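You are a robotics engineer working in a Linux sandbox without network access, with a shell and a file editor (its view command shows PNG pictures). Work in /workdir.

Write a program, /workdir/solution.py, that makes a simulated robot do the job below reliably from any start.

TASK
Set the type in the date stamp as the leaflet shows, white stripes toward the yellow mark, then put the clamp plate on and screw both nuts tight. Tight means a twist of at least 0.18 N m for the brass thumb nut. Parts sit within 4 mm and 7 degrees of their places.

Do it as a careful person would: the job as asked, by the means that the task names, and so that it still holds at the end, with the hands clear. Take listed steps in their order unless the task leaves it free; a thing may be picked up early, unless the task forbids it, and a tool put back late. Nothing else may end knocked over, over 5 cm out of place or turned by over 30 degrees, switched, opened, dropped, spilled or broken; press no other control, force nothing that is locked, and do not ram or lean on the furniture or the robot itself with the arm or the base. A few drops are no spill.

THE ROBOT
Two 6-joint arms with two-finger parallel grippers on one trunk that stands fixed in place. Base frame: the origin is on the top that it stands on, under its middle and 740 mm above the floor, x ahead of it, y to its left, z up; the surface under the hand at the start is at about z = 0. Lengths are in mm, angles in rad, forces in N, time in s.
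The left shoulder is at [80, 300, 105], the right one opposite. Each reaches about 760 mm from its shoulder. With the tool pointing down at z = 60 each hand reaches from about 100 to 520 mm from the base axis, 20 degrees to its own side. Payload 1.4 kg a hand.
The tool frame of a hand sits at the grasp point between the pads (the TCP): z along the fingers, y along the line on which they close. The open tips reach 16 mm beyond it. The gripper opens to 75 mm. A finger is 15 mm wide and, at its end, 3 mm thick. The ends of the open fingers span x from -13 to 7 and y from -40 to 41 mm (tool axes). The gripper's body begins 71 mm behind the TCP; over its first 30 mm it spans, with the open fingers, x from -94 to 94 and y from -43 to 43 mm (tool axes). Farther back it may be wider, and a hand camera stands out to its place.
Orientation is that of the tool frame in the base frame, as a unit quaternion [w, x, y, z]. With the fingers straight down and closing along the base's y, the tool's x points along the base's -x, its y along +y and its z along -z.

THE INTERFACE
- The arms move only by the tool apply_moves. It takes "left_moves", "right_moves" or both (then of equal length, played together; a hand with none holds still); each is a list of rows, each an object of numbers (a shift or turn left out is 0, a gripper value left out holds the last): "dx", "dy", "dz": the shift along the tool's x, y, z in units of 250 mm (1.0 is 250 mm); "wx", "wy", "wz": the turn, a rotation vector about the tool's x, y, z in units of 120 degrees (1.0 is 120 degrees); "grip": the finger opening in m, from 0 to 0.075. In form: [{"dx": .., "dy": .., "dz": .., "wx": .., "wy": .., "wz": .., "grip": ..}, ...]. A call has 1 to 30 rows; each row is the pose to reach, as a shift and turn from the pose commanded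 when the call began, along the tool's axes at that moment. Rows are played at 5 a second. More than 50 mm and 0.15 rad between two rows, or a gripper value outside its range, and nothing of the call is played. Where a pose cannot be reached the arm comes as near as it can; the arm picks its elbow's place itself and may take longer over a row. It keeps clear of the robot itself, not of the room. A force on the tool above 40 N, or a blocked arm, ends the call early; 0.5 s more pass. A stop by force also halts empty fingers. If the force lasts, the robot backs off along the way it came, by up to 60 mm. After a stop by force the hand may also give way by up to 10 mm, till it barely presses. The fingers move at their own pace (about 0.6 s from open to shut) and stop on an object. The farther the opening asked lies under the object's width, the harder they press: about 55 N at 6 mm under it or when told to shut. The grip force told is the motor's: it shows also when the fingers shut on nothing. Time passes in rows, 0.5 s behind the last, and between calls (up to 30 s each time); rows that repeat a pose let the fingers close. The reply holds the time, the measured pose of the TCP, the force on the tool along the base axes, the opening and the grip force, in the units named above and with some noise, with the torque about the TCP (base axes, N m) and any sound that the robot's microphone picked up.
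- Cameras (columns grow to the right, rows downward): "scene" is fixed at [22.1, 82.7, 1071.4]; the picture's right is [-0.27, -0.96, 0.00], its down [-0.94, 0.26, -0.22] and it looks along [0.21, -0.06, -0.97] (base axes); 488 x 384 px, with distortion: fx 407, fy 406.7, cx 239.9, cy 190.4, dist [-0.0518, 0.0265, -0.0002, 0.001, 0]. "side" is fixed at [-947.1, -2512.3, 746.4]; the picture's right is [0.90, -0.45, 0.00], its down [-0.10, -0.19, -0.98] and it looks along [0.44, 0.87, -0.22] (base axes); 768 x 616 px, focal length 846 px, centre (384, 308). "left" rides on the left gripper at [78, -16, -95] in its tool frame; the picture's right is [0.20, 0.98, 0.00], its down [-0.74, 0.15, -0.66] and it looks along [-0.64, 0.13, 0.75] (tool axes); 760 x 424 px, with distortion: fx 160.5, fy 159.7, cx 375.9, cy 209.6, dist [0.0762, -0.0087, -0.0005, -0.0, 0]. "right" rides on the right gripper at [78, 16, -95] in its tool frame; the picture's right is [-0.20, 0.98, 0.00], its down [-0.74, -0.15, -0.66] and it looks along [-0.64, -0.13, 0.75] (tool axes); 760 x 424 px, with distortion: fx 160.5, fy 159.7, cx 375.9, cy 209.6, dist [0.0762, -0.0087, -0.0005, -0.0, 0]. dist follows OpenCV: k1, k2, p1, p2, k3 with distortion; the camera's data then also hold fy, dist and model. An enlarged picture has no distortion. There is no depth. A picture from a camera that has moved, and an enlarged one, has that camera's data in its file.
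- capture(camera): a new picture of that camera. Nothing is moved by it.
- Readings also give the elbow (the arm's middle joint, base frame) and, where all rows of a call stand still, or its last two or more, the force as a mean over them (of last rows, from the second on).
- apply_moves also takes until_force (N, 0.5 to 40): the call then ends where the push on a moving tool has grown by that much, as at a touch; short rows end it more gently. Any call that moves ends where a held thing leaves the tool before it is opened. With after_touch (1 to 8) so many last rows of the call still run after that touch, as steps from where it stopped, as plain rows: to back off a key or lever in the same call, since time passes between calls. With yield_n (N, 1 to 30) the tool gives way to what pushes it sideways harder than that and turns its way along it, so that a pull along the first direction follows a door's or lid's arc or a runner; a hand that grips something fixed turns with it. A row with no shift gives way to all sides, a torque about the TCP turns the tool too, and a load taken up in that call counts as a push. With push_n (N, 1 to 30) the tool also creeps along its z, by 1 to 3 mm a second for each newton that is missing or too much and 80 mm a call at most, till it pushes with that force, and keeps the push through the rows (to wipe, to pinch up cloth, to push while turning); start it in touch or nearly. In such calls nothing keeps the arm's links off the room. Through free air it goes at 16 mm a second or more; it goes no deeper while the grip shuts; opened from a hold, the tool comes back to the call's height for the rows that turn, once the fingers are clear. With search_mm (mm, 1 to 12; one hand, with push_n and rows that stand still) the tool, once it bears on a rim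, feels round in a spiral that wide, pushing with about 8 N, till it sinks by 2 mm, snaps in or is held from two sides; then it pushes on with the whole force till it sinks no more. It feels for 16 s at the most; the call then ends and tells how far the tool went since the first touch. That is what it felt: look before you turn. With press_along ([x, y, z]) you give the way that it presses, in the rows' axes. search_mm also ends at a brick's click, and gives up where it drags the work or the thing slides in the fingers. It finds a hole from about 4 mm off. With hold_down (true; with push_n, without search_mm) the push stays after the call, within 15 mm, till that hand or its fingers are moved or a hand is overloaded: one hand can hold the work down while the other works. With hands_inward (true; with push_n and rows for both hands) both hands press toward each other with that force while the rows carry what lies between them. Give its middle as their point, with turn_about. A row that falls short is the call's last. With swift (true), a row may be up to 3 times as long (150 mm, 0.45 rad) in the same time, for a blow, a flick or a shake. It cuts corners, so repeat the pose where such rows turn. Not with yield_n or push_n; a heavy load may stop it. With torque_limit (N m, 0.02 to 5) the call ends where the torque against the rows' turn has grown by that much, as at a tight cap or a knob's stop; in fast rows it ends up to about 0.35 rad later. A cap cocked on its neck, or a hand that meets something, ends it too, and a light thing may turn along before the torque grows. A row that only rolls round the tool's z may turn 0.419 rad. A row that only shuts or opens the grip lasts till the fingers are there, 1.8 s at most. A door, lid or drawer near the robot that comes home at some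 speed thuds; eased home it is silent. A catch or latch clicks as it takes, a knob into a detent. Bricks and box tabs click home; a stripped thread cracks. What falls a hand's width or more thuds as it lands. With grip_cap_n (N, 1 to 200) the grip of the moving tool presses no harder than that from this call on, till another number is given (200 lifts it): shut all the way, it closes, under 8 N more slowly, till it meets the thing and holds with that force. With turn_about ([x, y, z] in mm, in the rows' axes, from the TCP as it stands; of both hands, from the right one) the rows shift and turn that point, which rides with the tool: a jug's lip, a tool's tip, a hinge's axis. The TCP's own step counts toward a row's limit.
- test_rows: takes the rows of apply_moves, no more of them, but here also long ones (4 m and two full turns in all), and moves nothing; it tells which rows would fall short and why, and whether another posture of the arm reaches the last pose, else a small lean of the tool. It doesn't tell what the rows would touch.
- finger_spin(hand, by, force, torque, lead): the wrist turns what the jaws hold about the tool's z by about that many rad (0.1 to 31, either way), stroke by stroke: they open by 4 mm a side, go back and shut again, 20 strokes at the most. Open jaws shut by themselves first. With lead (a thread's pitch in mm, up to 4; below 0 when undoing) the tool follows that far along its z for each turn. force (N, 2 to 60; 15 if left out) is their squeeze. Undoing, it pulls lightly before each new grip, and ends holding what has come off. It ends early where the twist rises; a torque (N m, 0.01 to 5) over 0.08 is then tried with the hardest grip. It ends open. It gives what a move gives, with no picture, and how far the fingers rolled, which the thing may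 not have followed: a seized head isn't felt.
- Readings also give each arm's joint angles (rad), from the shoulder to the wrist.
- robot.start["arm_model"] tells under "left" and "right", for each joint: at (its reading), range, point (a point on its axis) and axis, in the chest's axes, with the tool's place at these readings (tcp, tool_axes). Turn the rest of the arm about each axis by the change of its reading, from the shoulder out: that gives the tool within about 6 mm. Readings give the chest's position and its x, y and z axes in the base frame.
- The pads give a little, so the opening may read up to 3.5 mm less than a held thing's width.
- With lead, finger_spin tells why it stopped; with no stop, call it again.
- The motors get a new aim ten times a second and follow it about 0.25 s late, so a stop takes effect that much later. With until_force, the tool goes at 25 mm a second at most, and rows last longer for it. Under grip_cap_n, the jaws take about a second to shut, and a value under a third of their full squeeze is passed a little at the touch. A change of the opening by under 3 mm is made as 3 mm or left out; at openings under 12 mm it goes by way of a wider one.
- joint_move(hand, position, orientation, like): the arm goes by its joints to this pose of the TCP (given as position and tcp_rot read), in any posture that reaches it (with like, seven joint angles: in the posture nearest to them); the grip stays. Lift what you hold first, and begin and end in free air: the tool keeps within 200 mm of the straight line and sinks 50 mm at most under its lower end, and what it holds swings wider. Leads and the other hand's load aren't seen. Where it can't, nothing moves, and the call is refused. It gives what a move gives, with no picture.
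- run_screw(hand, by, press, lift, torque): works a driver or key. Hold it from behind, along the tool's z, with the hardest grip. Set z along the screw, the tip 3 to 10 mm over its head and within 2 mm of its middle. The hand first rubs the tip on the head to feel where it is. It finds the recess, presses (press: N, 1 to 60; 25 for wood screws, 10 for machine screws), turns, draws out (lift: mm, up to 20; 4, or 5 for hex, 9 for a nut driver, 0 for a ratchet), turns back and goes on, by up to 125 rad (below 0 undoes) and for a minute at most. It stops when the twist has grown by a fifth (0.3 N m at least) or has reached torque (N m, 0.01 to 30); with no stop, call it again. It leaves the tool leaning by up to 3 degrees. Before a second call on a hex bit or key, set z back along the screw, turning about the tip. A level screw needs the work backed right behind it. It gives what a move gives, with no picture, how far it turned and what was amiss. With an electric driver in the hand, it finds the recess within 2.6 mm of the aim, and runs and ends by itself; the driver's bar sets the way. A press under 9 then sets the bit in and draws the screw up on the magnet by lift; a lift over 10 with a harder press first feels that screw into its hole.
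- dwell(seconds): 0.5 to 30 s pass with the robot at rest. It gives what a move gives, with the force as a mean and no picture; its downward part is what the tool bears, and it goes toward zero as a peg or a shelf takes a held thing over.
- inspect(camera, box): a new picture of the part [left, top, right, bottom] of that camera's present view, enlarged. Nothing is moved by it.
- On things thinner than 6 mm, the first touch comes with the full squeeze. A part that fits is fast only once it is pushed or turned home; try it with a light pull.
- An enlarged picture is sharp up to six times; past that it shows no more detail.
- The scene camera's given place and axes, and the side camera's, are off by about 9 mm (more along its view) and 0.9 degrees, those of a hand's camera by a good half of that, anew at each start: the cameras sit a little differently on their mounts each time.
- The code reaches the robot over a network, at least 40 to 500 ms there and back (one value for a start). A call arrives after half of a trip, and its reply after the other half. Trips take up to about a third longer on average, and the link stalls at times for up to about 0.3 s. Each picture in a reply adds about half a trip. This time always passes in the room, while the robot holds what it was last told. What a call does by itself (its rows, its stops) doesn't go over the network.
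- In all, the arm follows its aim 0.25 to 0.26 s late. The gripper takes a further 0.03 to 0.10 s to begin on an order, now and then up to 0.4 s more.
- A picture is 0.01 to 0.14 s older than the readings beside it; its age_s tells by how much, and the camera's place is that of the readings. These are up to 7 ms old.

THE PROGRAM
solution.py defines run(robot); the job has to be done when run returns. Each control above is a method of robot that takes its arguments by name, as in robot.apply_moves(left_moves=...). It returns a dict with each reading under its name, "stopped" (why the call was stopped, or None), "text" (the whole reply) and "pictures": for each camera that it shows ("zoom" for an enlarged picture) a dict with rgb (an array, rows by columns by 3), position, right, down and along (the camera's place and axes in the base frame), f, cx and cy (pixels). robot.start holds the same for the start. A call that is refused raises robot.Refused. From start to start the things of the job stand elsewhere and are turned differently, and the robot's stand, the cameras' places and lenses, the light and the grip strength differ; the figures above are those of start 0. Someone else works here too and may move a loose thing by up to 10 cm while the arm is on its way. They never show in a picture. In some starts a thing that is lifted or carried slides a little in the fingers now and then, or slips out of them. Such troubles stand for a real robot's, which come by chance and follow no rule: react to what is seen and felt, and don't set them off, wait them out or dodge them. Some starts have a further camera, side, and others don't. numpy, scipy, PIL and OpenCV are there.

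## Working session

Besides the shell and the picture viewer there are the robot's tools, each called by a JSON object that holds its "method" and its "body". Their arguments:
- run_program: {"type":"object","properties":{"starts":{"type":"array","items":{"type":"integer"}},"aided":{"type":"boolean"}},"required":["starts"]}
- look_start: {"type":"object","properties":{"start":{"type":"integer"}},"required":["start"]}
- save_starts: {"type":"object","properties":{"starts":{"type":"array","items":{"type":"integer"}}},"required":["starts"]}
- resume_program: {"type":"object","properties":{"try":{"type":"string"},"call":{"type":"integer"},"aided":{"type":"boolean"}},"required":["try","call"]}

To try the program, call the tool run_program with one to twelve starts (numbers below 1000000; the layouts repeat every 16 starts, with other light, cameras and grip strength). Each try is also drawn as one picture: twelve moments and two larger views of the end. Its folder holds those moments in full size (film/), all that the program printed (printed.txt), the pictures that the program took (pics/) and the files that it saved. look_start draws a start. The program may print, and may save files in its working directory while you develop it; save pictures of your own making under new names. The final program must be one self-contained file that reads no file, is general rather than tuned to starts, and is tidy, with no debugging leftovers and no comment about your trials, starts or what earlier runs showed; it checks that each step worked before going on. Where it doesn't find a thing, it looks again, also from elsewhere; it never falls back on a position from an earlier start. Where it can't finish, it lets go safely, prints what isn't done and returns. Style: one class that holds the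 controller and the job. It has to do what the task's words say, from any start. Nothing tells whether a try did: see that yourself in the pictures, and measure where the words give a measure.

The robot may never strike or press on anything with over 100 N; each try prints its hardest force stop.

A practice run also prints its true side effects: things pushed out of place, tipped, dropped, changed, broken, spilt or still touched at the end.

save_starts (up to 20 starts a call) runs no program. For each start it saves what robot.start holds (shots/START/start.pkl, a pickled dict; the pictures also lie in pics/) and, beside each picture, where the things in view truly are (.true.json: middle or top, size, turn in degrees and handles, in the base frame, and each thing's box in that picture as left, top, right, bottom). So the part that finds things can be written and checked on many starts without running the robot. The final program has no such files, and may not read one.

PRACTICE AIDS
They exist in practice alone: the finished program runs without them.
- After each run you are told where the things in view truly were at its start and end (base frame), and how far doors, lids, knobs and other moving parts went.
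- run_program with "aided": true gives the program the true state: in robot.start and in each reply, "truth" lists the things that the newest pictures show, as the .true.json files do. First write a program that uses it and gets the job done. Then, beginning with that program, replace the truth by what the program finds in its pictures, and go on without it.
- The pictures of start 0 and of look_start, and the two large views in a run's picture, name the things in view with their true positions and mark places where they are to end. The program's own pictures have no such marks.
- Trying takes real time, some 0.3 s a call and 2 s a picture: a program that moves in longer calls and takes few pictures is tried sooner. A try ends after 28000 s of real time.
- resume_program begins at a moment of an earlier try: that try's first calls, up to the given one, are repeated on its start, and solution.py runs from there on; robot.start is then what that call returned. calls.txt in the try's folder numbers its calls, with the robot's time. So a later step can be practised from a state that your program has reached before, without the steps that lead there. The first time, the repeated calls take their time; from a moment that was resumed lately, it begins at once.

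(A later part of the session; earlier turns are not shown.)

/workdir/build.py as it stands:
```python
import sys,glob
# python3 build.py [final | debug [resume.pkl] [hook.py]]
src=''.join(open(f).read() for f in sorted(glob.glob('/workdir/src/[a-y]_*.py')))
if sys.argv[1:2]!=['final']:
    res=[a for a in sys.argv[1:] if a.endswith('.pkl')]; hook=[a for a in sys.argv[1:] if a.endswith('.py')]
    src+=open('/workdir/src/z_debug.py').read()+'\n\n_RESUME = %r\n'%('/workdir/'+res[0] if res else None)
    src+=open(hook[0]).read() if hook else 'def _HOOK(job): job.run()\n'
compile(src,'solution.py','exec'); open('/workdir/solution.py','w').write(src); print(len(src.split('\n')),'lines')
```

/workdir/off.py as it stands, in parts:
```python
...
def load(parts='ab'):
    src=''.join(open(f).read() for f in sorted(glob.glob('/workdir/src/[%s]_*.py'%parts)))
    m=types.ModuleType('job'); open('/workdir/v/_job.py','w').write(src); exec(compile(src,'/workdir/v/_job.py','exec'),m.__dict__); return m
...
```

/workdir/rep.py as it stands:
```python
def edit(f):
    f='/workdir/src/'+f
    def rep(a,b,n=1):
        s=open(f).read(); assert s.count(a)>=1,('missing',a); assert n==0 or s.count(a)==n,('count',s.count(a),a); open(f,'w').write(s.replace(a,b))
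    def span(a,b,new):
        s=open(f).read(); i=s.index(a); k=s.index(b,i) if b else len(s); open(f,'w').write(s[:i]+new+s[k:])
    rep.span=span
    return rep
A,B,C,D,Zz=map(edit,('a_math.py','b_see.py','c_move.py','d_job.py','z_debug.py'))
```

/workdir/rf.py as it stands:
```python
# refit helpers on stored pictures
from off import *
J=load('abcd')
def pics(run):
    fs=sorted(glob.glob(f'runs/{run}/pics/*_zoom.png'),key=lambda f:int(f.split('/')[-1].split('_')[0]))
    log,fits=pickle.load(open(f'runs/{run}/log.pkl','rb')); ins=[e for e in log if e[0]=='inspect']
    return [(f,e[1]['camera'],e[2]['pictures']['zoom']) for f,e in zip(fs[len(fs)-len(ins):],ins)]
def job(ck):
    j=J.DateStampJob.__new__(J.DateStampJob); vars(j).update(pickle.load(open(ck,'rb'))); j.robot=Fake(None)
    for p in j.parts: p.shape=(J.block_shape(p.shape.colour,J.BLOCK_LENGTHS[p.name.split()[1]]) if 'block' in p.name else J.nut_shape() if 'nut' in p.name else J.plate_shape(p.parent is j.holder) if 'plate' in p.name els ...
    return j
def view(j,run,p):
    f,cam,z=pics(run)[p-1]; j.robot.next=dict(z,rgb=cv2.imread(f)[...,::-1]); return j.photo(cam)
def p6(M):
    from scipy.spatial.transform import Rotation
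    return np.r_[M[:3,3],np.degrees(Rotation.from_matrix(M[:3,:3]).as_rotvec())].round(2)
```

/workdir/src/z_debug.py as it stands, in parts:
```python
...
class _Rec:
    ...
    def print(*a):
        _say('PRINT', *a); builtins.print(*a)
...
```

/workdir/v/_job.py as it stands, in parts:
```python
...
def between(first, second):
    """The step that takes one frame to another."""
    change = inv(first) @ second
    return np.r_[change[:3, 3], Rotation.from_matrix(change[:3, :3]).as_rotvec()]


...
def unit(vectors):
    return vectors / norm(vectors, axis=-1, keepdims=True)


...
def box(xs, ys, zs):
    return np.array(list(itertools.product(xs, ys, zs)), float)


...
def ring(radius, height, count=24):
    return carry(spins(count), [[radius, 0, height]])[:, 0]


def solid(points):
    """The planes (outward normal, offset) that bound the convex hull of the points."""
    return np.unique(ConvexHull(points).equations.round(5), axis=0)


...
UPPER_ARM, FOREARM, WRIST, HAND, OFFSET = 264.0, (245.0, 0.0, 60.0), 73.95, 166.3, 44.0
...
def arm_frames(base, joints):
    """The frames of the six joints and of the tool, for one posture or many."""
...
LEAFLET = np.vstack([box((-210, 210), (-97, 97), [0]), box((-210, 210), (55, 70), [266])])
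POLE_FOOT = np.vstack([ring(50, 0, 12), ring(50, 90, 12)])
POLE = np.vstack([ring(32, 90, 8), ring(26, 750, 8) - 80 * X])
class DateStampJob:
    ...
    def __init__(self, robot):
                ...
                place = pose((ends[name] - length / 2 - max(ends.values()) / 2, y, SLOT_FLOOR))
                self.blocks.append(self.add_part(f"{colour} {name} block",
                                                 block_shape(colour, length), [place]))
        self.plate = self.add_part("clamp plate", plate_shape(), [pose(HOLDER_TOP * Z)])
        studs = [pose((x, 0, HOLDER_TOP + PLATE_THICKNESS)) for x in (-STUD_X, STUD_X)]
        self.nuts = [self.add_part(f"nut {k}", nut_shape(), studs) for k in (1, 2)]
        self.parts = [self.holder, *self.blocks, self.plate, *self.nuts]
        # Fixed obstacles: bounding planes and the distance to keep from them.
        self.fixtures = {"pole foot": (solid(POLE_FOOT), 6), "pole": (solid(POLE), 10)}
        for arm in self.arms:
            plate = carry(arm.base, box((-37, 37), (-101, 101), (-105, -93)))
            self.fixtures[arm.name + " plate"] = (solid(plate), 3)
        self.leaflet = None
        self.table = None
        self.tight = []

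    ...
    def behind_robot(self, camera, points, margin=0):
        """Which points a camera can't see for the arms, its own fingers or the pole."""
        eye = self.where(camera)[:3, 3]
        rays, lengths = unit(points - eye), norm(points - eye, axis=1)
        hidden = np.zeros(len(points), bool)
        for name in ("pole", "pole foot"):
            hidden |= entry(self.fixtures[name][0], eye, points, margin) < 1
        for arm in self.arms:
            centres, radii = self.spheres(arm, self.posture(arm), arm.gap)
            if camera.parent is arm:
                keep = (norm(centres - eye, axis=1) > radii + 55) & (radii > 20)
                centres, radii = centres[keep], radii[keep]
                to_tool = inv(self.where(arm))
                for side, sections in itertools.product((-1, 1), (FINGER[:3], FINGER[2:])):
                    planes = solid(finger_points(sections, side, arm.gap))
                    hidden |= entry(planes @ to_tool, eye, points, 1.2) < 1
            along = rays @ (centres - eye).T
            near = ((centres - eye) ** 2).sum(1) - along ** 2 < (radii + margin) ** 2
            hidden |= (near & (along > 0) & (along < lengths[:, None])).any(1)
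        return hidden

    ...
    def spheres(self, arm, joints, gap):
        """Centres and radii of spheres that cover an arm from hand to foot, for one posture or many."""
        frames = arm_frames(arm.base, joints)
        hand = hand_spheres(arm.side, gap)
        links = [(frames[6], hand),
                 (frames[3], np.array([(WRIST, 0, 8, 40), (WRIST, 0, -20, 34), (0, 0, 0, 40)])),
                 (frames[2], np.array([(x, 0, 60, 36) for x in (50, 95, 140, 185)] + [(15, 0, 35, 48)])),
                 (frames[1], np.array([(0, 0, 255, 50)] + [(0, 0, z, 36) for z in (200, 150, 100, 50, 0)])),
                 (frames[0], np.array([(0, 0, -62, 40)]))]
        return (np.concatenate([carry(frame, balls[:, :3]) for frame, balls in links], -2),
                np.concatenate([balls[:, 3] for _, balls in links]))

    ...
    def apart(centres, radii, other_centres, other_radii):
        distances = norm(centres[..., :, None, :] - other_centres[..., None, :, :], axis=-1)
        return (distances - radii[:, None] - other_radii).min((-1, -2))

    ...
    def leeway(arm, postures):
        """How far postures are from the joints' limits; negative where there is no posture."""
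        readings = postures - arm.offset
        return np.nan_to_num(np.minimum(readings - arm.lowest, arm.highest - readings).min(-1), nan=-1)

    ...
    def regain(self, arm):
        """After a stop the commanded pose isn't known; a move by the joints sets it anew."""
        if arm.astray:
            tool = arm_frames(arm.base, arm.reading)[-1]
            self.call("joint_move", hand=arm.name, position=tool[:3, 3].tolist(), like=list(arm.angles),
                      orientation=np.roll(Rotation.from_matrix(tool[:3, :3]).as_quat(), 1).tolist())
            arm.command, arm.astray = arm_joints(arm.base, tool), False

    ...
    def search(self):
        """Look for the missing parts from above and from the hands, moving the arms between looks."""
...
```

View /workdir/v/m.png

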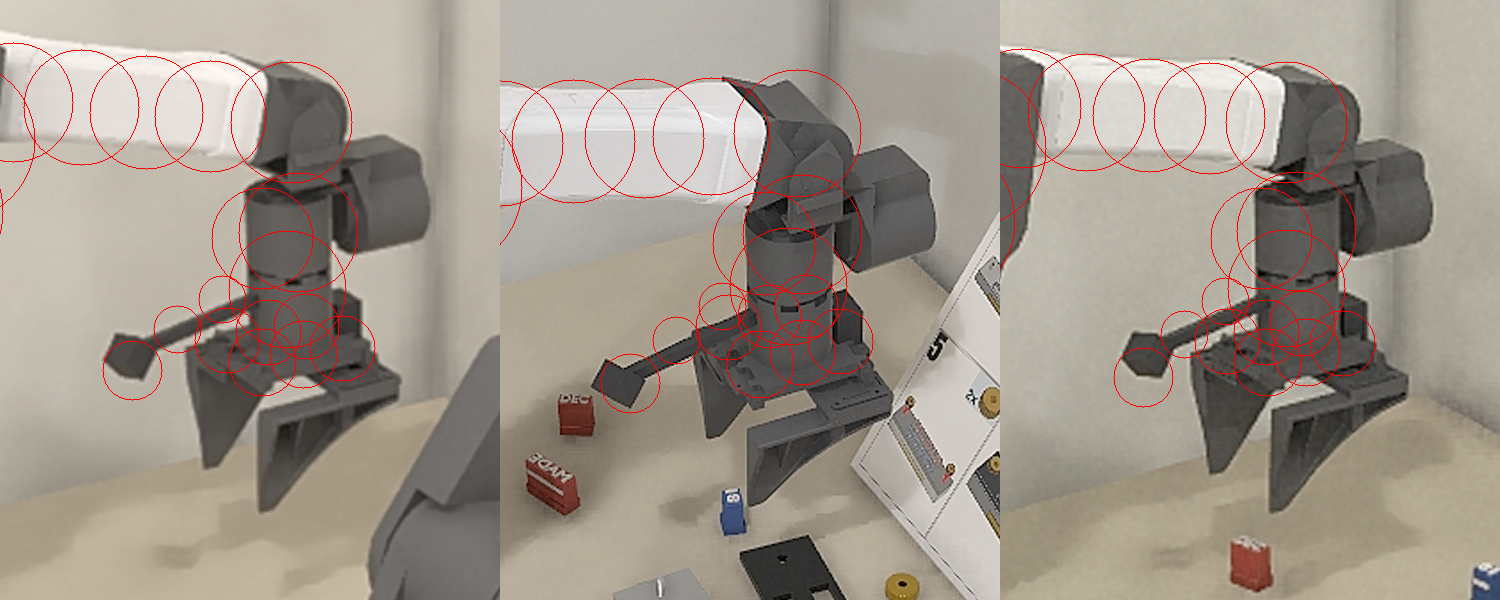

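```bash
cd /workdir && cat > e2.py <<'E'
from rep import *
B("np.array([(WRIST, 0, 8, 40), (WRIST, 0, -20, 34), (0, 0, 0, 40)])","np.array([(WRIST, 0, 0, 36), (66, 0, 64, 41), (0, 0, 0, 40)])")
A.span("POLE_FOOT =",None,'''# The robot's own mast, between the arms: it leans back from its foot and bears a head.
MAST = {"foot": np.vstack([ring(50, 0, 12), ring(50, 55, 12), ring(36, 90, 12)]),
        "pole": np.vstack([ring(20, 90, 8), ring(20, 545, 8) - 180 * X]),
        "head": np.vstack([ring(20, 545, 8) - 180 * X, box((-200, -80), (-40, 40), (625, 710))])}


''')
B('''{"pole foot": (solid(POLE_FOOT), 6), "pole": (solid(POLE), 10)}''','''{name: (solid(points), 8) for name, points in MAST.items()}''')
B('''for name in ("pole", "pole foot"):''','''for name in MAST:''')
B("its own fingers or the pole.","its own fingers or the mast.")
E
python3 e2.py; cat > t19.py <<'E'
from rf import *
import re
j=job('runs/027_start55/ck_348.pkl')
o=pickle.load(open('runs/028_start0/probe.pkl','rb')); hit=[];free=[]
P=[J.solid(p) for p in J.MAST.values()]
def dist(c,r): return np.min([(np.c_[c,np.ones(len(c))]@p.T).max(-1)-r for p in P],0)
for name,path,text in o:
    arm=j.arms[name=='right']; c,r=j.spheres(arm,path,75); m=re.search(r'\(row (\d+): ([^;]*);',text)
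    if not m: d=dist(c[-1],r); free.append((round(d.min()),int(d.argmin()))); continue
    k=int(m.group(1))-1
    if k>0 and 'body' in m.group(2): d=dist(c[k-1],r); hit.append((round(d.min()),int(d.argmin())))
print(sorted(hit)); print(sorted(free)[:12])
d=dist(*j.spheres(j.arms[1],np.array([1.765,-.166,.564,1.326,.04,-1.55]),30)); print(d.min(),d.argmin())
E
python3 t19.py
cat > hooks/h22.py <<'E'
def _HOOK(job):
    out = []
    rng = np.random.default_rng(2)
    def dist(arm, q):
        centres, radii = job.spheres(arm, q, 30)
        large = np.flatnonzero(radii[:-13] > 10)
        return job.apart(centres[..., large, :], radii[large], centres[..., -7:, :], radii[-7:])
    arm = job.arms[0]
    job.regain(arm)
    q0 = arm.command; T0 = arm_frames(arm.base, q0)[-1]
    n = 0
    while n < 120:
        q = rng.uniform((-0.8, -0.7, 0.0, 0.0, -0.7, -1.9), (1.2, 0.6, 1.4, 1.5, 0.7, 1.9))
        d = rng.normal(size=6) * (0, 1, 1, 1, 0, 0)
        path = q + np.linspace(0, 0.25, 20)[:, None] * unit(d)
        T = arm_frames(arm.base, path)[-1]
        ds = dist(arm, path)
        if not (35 < ds[0] < 45 and ds[-1] < -10 and T[:, 2, 3].min() > 15 and T[:, 2, 2].max() < -0.6 and job.leeway(arm, path).min() > 0.03):
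            continue
        full = np.vstack([np.linspace(q0, q, 11)[1:], path])
        steps = np.array([between(T0, t) for t in arm_frames(arm.base, full)[-1]]) / np.repeat([250, np.radians(120)], 3)
        rows = [dict(zip(("dx", "dy", "dz", "wx", "wy", "wz"), s), grip=0.03) for s in steps.tolist()]
        r = job.robot._r.test_rows(**{arm.name + "_moves": rows})
        out.append((arm.name, full, r['text'])); n += 1
    _pk.dump(out, open('probe.pkl', 'wb'))
E
python3 build.py debug hooks/h22.py
```

```text
[(-20, 45), (-11, 45), (-11, 45), (-9, 0), (-8, 18), (-7, 0), (-7, 21), (-7, 30), (-5, 43), (-5, 45), (-3, 21), (-2, 14), (1, 14), (1, 21), (2, 35), (2, 43), (3, 43), (3, 43), (4, 0), (4, 43), (5, 0), (5, 18), (6, 43), (7, 43), (7, 43), (8, 5), (9, 16), (10, 16), (12, 35), (13, 16), (14, 35), (15, 10), (21, 16), (24, 16)]
[(-5, 43), (-1, 43), (1, 43), (5, 14), (5, 35), (5, 43), (10, 43), (11, 11), (11, 14), (13, 43), (13, 43), (13, 43)]
11.773717873135425 45
1981 lines
```

{"method": "run_program", "body": {"starts": [0]}}

```text
start 0: the program ran to its end; ended at 272 s after 121 calls; force stops 0; side effects: none; picture: runs/031_start0/film.png
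truly, at the start (base frame, mm): type holder middle [228.0, -118.0, 24.0], turned 6.0 degrees; red word block middle [346.0, 195.0, 17.0], turned -168.0 degrees; red day block middle [154.0, -296.0, 17.0], turned -116.0 degrees; red month block middle [467.0, 222.0, 17.0], turned -11.0 degrees; red year block middle [442.0, -394.0, 17.0], turned 132.0 degrees; blue word block middle [388.0, -358.0, 17.0], turned 81.0 degrees; blue day block middle [137.0, -32.0, 17.0], turned 34.0 degrees; blue month block middle [208.0, -363.0, 17.0], turned -119.0 degrees; blue year block middle [339.0, 28.0, 17.0], turned -135.0 degrees; clamp plate middle [427.0, -133.0, 4.0], turned -85.0 degrees; brass thumb nut middle [239.0, -22.0, 7.0], turned 37.0 degrees; brass thumb nut middle [299.0, -377.0, 7.0], turned 62.0 degrees; date stamp leaflet middle [603.0, -245.0, 133.0], turned -89.0 degrees
truly, at the end (base frame, mm): type holder middle [228.0, -118.0, 24.0], turned 6.0 degrees; red word block middle [346.0, 195.0, 17.0], turned -168.0 degrees; red day block middle [154.0, -296.0, 17.0], turned -116.0 degrees; red month block middle [467.0, 222.0, 17.0], turned -11.0 degrees; red year block middle [442.0, -394.0, 17.0], turned 132.0 degrees; blue word block middle [388.0, -358.0, 17.0], turned 81.0 degrees; blue day block middle [137.0, -32.0, 17.0], turned 34.0 degrees; blue month block middle [208.0, -363.0, 17.0], turned -119.0 degrees; blue year block middle [339.0, 28.0, 17.0], turned -135.0 degrees; clamp plate middle [427.0, -133.0, 4.0], turned -85.0 degrees; brass thumb nut middle [239.0, -22.0, 7.0], turned 37.0 degrees; brass thumb nut middle [299.0, -377.0, 7.0], turned 62.0 degrees; date stamp leaflet middle [603.0, -245.0, 133.0], turned -89.0 degrees
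sim 1 s, wall 450 s, 1 calls
```

```bash
cd /workdir && wc -l src/*.py && cat src/a_math.py
```

```text
   327 src/a_math.py
   659 src/b_see.py
   357 src/c_move.py
   499 src/d_job.py
   110 src/z_debug.py
  1952 total
"""Set the type in the date stamp, put the clamp plate on and screw both nuts tight.

One Kalman filter holds the poses of the parts together with the errors of the cameras and of the
joint readings; it is fed by fitting the parts' outlines to enlarged pictures.  A small planner
chooses hand and grasp, and sets a part down to take it anew where no single grasp will do.
Lengths are in mm, angles in rad, and poses are 4 x 4 matrices.
"""
import itertools
from types import SimpleNamespace as Record

import cv2
import numpy as np
from numpy.linalg import inv, norm
from scipy.spatial import ConvexHull
from scipy.spatial.transform import Rotation

X, Y, Z = np.eye(3)
SAME = np.eye(4)


# ---------------------------------------------------------------------------------- geometry

def pose(shift=(0, 0, 0), turn=(0, 0, 0)):
    result = np.eye(4)
    result[:3, :3] = cv2.Rodrigues(np.array(turn, float))[0]
    result[:3, 3] = shift
    return result


def moved(frame, step):
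    """The frame after a step (shift, rotation vector) along its own axes."""
    return frame @ pose(step[:3], step[3:])


def between(first, second):
    """The step that takes one frame to another."""
    change = inv(first) @ second
    return np.r_[change[:3, 3], Rotation.from_matrix(change[:3, :3]).as_rotvec()]


def adjoint(local):
    """The matrix that turns a small step of a frame into that of a frame riding on it."""
    result = np.kron(np.eye(2), local[:3, :3].T)
    result[:3, 3:] = local[:3, :3].T @ np.cross(local[:3, 3], np.eye(3))
    return result


def carry(frame, points):
    return np.asarray(points) @ np.swapaxes(frame[..., :3, :3], -1, -2) + frame[..., None, :3, 3]


def unit(vectors):
    return vectors / norm(vectors, axis=-1, keepdims=True)


def spins(count):
    return np.array([pose(turn=2 * np.pi * k / count * Z) for k in range(count)])


def box(xs, ys, zs):
    return np.array(list(itertools.product(xs, ys, zs)), float)


def rectangle(xs, ys, z):
    return box(xs, ys, [z])[[0, 1, 3, 2]]


def ring(radius, height, count=24):
    return carry(spins(count), [[radius, 0, height]])[:, 0]


def solid(points):
    """The planes (outward normal, offset) that bound the convex hull of the points."""
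    return np.unique(ConvexHull(points).equations.round(5), axis=0)


def entry(planes, eye, points, margin=0.0):
    """Where rays from the eye enter a solid: 1 at the points, infinite where they miss it."""
    gap = margin - planes @ np.r_[eye, 1]
    rate = (points - eye) @ planes[:, :3].T + 1e-9
    first = np.where(rate < 0, gap / rate, 0).max(-1)
    last = np.where(rate > 0, gap / rate, np.inf).min(-1)
    return np.where(first < last, first, np.inf)


# --------------------------------------------------------------------------------- the robot

UPPER_ARM, FOREARM, WRIST, HAND, OFFSET = 264.0, (245.0, 0.0, 60.0), 73.95, 166.3, 44.0
LINKS = [((0, 0, 0), Z), ((20, 0, 0), Y), ((0, 0, UPPER_ARM), Y), (FOREARM, Y),
         ((WRIST, 0, 0), Z), ((0, 0, 0), X)]
FLANGE = pose((HAND, 0, -OFFSET), np.pi / 2 * Y)
DOWN = pose(turn=np.pi * Y)
JOINT_ZERO = np.array([0, 0, np.pi / 2, 0, np.pi / 2, 0])
JOINT_SIGNS = {"left": (-1, 1, 1, 1, 1, -1), "right": (1, 1, 1, 1, -1, 1)}
# First guess of reading minus command for falling and for rising joints; refined as the arm moves.
JOINT_LAG = 1e-3 * np.array([[4, 13, 11, 9, 7, 6], [-4, -9, -9, -7, -6, -6]])
FOLDED, RAISED = np.array([[0, -0.35, 0.32, 1.25, 0, 0], [0, -0.35, -0.35, 1.3, 0, 0]])
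# A finger's cross sections: z, least and greatest x, thickness.
FINGER = [(16, -5.5, 5.1, 2.9), (13.6, -8.3, 5.15, 3.3), (-9, -25.7, 5.7, 7), (-50, -58, 10, 21),
          (-71, -90, 10, 21)]


def arm_frames(base, joints):
    """The frames of the six joints and of the tool, for one posture or many."""
    joints = np.asarray(joints)
    frames = [base]
    for k, (offset, axis) in enumerate(LINKS):
        angle = joints[..., k, None, None]
        cross = np.pad(np.cross(np.eye(3), axis), (0, 1))
        frames.append(frames[-1] @ (pose(offset) + np.sin(angle) * cross
                                    + (1 - np.cos(angle)) * (cross @ cross)))
    return frames[1:] + [frames[-1] @ FLANGE]


def arm_joints(base, tool):
    """The elbow-up posture for one tool pose or many; NaN beyond the arm's length."""
    along, across = tool[..., :3, 2], tool[..., :3, 0]
    centre = tool[..., :3, 3] - HAND * along - OFFSET * across - base[:3, 3]
    swing = np.arctan2(centre[..., 1], centre[..., 0])
    ahead = np.stack([np.cos(swing), np.sin(swing), 0 * swing], -1)
    aside = np.cross(Z, ahead)
    bend = np.arcsin(np.clip((along * aside).sum(-1), -1, 1))
    pitch = np.arctan2(-along[..., 2], (along * ahead).sum(-1))
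    out = norm(centre[..., :2], axis=-1) - LINKS[1][0][0] - WRIST * np.cos(pitch)
    up = centre[..., 2] + WRIST * np.sin(pitch)
    span = np.hypot(out, up)
    cosine = (UPPER_ARM ** 2 + span ** 2 - norm(FOREARM) ** 2) / (2 * UPPER_ARM * span)
    shoulder = np.arctan2(out, up) - np.arccos(np.where(abs(cosine) < 1, cosine, np.nan))
    forearm = np.arctan2(FOREARM[2], FOREARM[0]) - np.arctan2(
        up - UPPER_ARM * np.cos(shoulder), out - UPPER_ARM * np.sin(shoulder))
    below = -np.sin(pitch)[..., None] * ahead - np.cos(pitch)[..., None] * Z
    roll = np.arctan2((across * np.cross(along, below)).sum(-1), (across * below).sum(-1))
    return np.stack([swing, shoulder, forearm - shoulder, pitch - forearm, bend, roll], -1)


def finger_points(sections, side, gap):
    return np.vstack([box((back, front), side * (gap / 2 + np.array([0, thick])), [z])
                      for z, back, front, thick in sections])


def hand_spheres(side, gap):
    """Spheres (x, y, z, radius) in the tool frame that cover fingers, gripper and camera."""
    finger = [(3.5, 14.5, 1.5), (-4.5, 14.5, 1.5), (3, 7, 2.7), (-4, 7, 2.7), (-11, 7, 2.7),
              (2, -4, 4), (-8, -4, 4), (-18, -4, 4), (1, -19, 7), (-13, -19, 7), (-27, -19, 7),
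              (0, -38, 11), (-20, -38, 11), (-40, -38, 11), (-4, -58, 14), (-34, -58, 14),
              (-64, -60, 14)]
    spheres = [(x, s * (gap / 2 + 0.8 * r), z, r) for s in (-1, 1) for x, z, r in finger]
    spheres += [(x, y, -90, 23) for x in (-74, -44, -12) for y in (-24, 24)]
    spheres += [(-OFFSET, 0, -128, 40), (10, -8 * side, -132, 16), (45, -12 * side, -118, 16),
                (80, -16 * side, -97, 20)]
    return np.array(spheres)


# --------------------------------------------------------------------------------- the parts

SLOT_FLOOR, HOLDER_TOP, STUD_TOP, STUD_X, SLOT_Y = 20.0, 30.0, 47.0, 104.5, 15.0
BLOCK_HEIGHT, PLATE_THICKNESS, NUT_HEIGHT = 33.0, 8.0, 14.0
# A nut takes the thread this high over the plate. The twist (N m) that it is given is twice the
# 0.18 asked, as the torque is reckoned from the motors.
THREAD_LENGTH, THREAD_PITCH, NUT_TWIST = 6.0, 1.0, 0.36
# The leaflet's steps: the red row away from the yellow mark, then the blue one, each from the
# left as seen from the mark.
ROWS = {"red": SLOT_Y, "blue": -SLOT_Y}
BLOCK_LENGTHS = {"year": 36, "month": 28, "day": 19, "word": 46}
# The short blocks go in first, while there is room beside them for the fingers.
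SETTING_ORDER = ("day", "month", "year", "word")
# For each kind of edge: the mix of red, green and blue that drops across it from inside to
# outside, and how large a drop is a clear one, as a share of the picture's brightness.
EDGE_KINDS = {"red": ((1, -1.15, 0), 0.15), "blue": ((-1, 0, 1), 0.15),
              "brass": ((0.5, 0.5, -1.25), 0.15), "dark": ((-0.33, -0.33, -0.33), 0.25),
              "hollow": ((-0.33, -0.33, -0.33), 0.07), "rim": ((0.33, 0.33, 0.33), 0.1),
              "crease": ((0.33, 0.33, 0.33), 0.1), "steel": ((0.33, 0.33, 0.33), 0.15)}


def tints(rgb, level):
    """For each colour of the parts, where the pixels have it."""
    red, green, blue = np.moveaxis(np.log(rgb + 8), -1, 0)
    return {"red": (red - green > 0.45) & (green - blue < 0.45), "blue": blue - red > 0.25,
            "brass": (green - blue > 0.7) & (red - green < 0.7),
            "dark": rgb.mean(-1) < 0.65 * level}


def hull_edges(points, kind):
    """Edges of a convex body; each is in outline where just one of its faces is seen."""
    hull = ConvexHull(points)
    faces = hull.equations
    return [(*points[np.delete(hull.simplices[i], k)], faces[i], faces[j],
             faces[i, :3] + faces[j, :3], kind)
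            for i, others in enumerate(hull.neighbors) for k, j in enumerate(others)
            if i < j and faces[i, :3] @ faces[j, :3] < 0.999]


def upper_edges(points, kind):
    """The same without the edges of the underside."""
    return [edge for edge in hull_edges(points, kind) if max(edge[0][2], edge[1][2]) > points[:, 2].min()]


def flat_edges(corners, kind):
    """Edges of a polygon that lies in a top face."""
    top, never = np.r_[Z, -corners[0, 2]], np.array([0, 0, 0, -1])
    return [(a, b, top, never, (a + b) / 2 - corners.mean(0), kind)
            for a, b in zip(corners, np.roll(corners, 1, 0))]


def make_shape(colour, bodies, edges, spacing, rounding=0.0):
    """A union of convex bodies with points along its edges."""
    samples = []
    for a, b, *rest in edges:
        count = max(1, round(norm(b - a) / spacing))
        samples += [(a + (b - a) * (k + 0.5) / count, (b - a) / count, *rest) for k in range(count)]
    point, stride, face, other_face, outward, kind = map(np.array, zip(*samples))
    corners = np.vstack(bodies)
    low, high = corners.min(0) - rounding, corners.max(0) + rounding
    return Record(colour=colour, corners=corners, rounding=rounding, top=bodies[0][:, 2].max(),
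                  centre=(low + high) / 2, radius=norm(high - low) / 2,
                  solids=[solid(body) - [0, 0, 0, rounding] for body in bodies],
                  bounds=solid(corners) - [0, 0, 0, rounding], point=point, stride=stride,
                  face=face, other_face=other_face, outward=outward, kind=kind,
                  grasps=[], rests=[SAME], twins=SAME[None], mark=None, leniency=0.0)


def make_grasps(closing, width, point, pinch, leans):
    """Grasps that put the tool's point `pinch` on `point`, leaning about the closing line."""
    return [Record(tool=pose(point, turn * Z) @ pose(turn=np.radians(lean) * Y) @ DOWN
                   @ pose(-np.array(pinch)), width=width)
            for turn in closing for lean in leans]


def block_shape(colour, length):
    inner = np.array([-1, 1]) * (length / 2 - 0.8)
    bodies = [box(inner, (-8.2, 8.2), (0.8, 9.2)), box(inner, (-6.2, 6.2), (0.8, BLOCK_HEIGHT - 0.8))]
    shape = make_shape(colour, bodies, [e for b in bodies for e in hull_edges(b, colour)], 1.6, 0.8)
    leans = (0, -12, 12, 24, 34, 42, 48, -24, -42, 66, -66, 132, -132, 156, -156, 180)
    shape.grasps = (make_grasps((0, np.pi), 14, (0, 0, 23), (-5, 0, 8), leans)
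                    + make_grasps((np.pi / 2, -np.pi / 2), length, (0, 0, 17), (0, 0, 13), leans))
    lying = [(1.66 * X), (-1.66 * X), (np.pi / 2 * Y), (-np.pi / 2 * Y), (np.pi * X)]
    for turn in lying:
        points = carry(pose(turn=turn), shape.corners)
        shape.rests.append(pose((*-points.mean(0)[:2], 0.8 - points[:, 2].min()), turn))
    shape.mark = Record(y=7.1, half=0.3 * length, z=23, plain=14, height=4.5, mix=(0, 1, 0))
    return shape


def nut_shape():
    """A knurled wheel on a hub; the wheel's lower rim lies in shadow and gives no clear edge."""
    wheel = np.vstack([ring(12.8, 4), ring(12.8, NUT_HEIGHT - 2), ring(12.3, NUT_HEIGHT)])
    hub = np.vstack([ring(7, 0, 8), ring(7, 4, 8)])
    edges = upper_edges(wheel, "brass")
    edges += flat_edges(ring(3.3, NUT_HEIGHT, 12), "crease") + flat_edges(ring(12.3, NUT_HEIGHT), "crease")
    shape = make_shape("brass", [wheel, hub], edges, 2)
    shape.grasps = make_grasps([0], 26, (0, 0, 7), (0, 0, 12), (0, -12, 12, 24, 34, 42, 48, -24, -42))
    shape.rests.append(pose((0, 0, 12.8), np.pi / 2 * Y) @ pose(-7 * Z))
    shape.twins = spins(24)
    shape.leniency = 0.14    # the knurl may mirror the table
    return shape


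def plate_shape(seated=False):
    """A frame with two windows; once it is seated, the type fills them and only its rim shows."""
    spans = [((-122, -66), (-29, 29)), ((66, 122), (-29, 29)), ((-122, 122), (-29, -22.75)),
             ((-122, 122), (22.75, 29)), ((-122, 122), (-7.25, 7.25))]
    bodies = [box(*np.array([xs, ys, (0, PLATE_THICKNESS)]) + (1, -1)) for xs, ys in spans]
    edges = [edge for body in bodies for edge in hull_edges(body, "dark")]
    if seated:
        edges = upper_edges(np.vstack(bodies), "dark")
        edges += flat_edges(rectangle((-121, 121), (-28, 28), PLATE_THICKNESS - 1), "crease")
    shape = make_shape("dark", bodies, edges, 3, 1.0)
    shape.grasps = make_grasps([0], 58, (0, 0, 1.5), (0, 0, 16), (0, -10, 10, 20, -20, 30))
    shape.twins = spins(2)
    return shape


def holder_shape():
    edges = flat_edges(rectangle((-122, 122), (-31, 31), HOLDER_TOP), "rim")
    for y in ROWS.values():
        edges += flat_edges(rectangle((-66, 66), (y - 9.8, y + 9.8), HOLDER_TOP), "hollow")
    studs = [box((x - 3, x + 3), (-3, 3), (HOLDER_TOP, STUD_TOP)) for x in (-STUD_X, STUD_X)]
    shape = make_shape("grey", [box((-122, 122), (-31, 31), (0, HOLDER_TOP)), *studs], edges, 3)
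    shape.grasps = make_grasps((0, np.pi), 62, (0, 0, 8), (-3, 0, 16), (0, -12, 12, 24))
    shape.mark = Record(y=31.3, half=52, z=12, plain=26, height=10, mix=(0, 1, -1))
    return shape


def stud_shape():
    """What shows of a stud above the clamp plate."""
    body = np.vstack([ring(3, HOLDER_TOP + PLATE_THICKNESS, 12), ring(3, STUD_TOP - 0.8, 12),
                      ring(2.2, STUD_TOP, 12)])
    return make_shape("steel", [body], hull_edges(body, "steel"), 0.5)


def fingertip_shape(gap):
    bodies = [finger_points(FINGER[:3], side, gap) for side in (-1, 1)]
    edges = [e for b in bodies for e in hull_edges(b, "dark") if max(e[0][2], e[1][2]) > 0]
    return make_shape("dark", bodies, edges, 0.8)


def lattice(xs, ys, z, weights):
    """Template points for a search: x, y, z and the weights of greyness and of darkness."""
    return [(x, y, z, *weights) for x in xs for y in ys]


def slab_template(z, weights, bare):
    """The holder or the plate; unless it is bare, only its ends count."""
    xs = np.linspace(-112, 112, 9) if bare else np.array([-114, -98, -82, 82, 98, 114])
    against = -0.9 * np.array(weights)
    return np.array(lattice(xs, (-24, 0, 24), z, weights) + lattice(xs, (-42, 42), z, against)
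                    + lattice((-134, 134), np.linspace(-24, 24, 5), z, against))


def leaflet_template():
    """A pale sheet that slopes up from the table, with rows of dark pictures on it."""
    xs = np.linspace(-190, 190, 11)
    rows = [(xs, z, (0.5, -0.5)) for z in (18, 96, 140)]
    rows += [(xs, 208, (0.5, 0)), ((-70, -40, -10, 20, 85, 115, 145, 175), 60, (0, 1.6)),
             ((125, 155, 185), 178, (0, 1.2))]
    sheet = [point for row, z, weights in rows for point in lattice(row, [0.59 * z - 96], z, weights)]
    return np.array(sheet + lattice(xs, [-114], 0, (-1.4, 0))
                    + lattice((-232, 232), (-95, -70), 0, (-1.6, 0)))


LEAFLET = np.vstack([box((-210, 210), (-97, 97), [0]), box((-210, 210), (55, 70), [266])])
# The robot's own mast, between the arms: it leans back from its foot and bears a head.
MAST = {"foot": np.vstack([ring(50, 0, 12), ring(50, 55, 12), ring(36, 90, 12)]),
        "pole": np.vstack([ring(20, 90, 8), ring(20, 545, 8) - 180 * X]),
        "head": np.vstack([ring(20, 545, 8) - 180 * X, box((-200, -80), (-40, 40), (625, 710))])}
```

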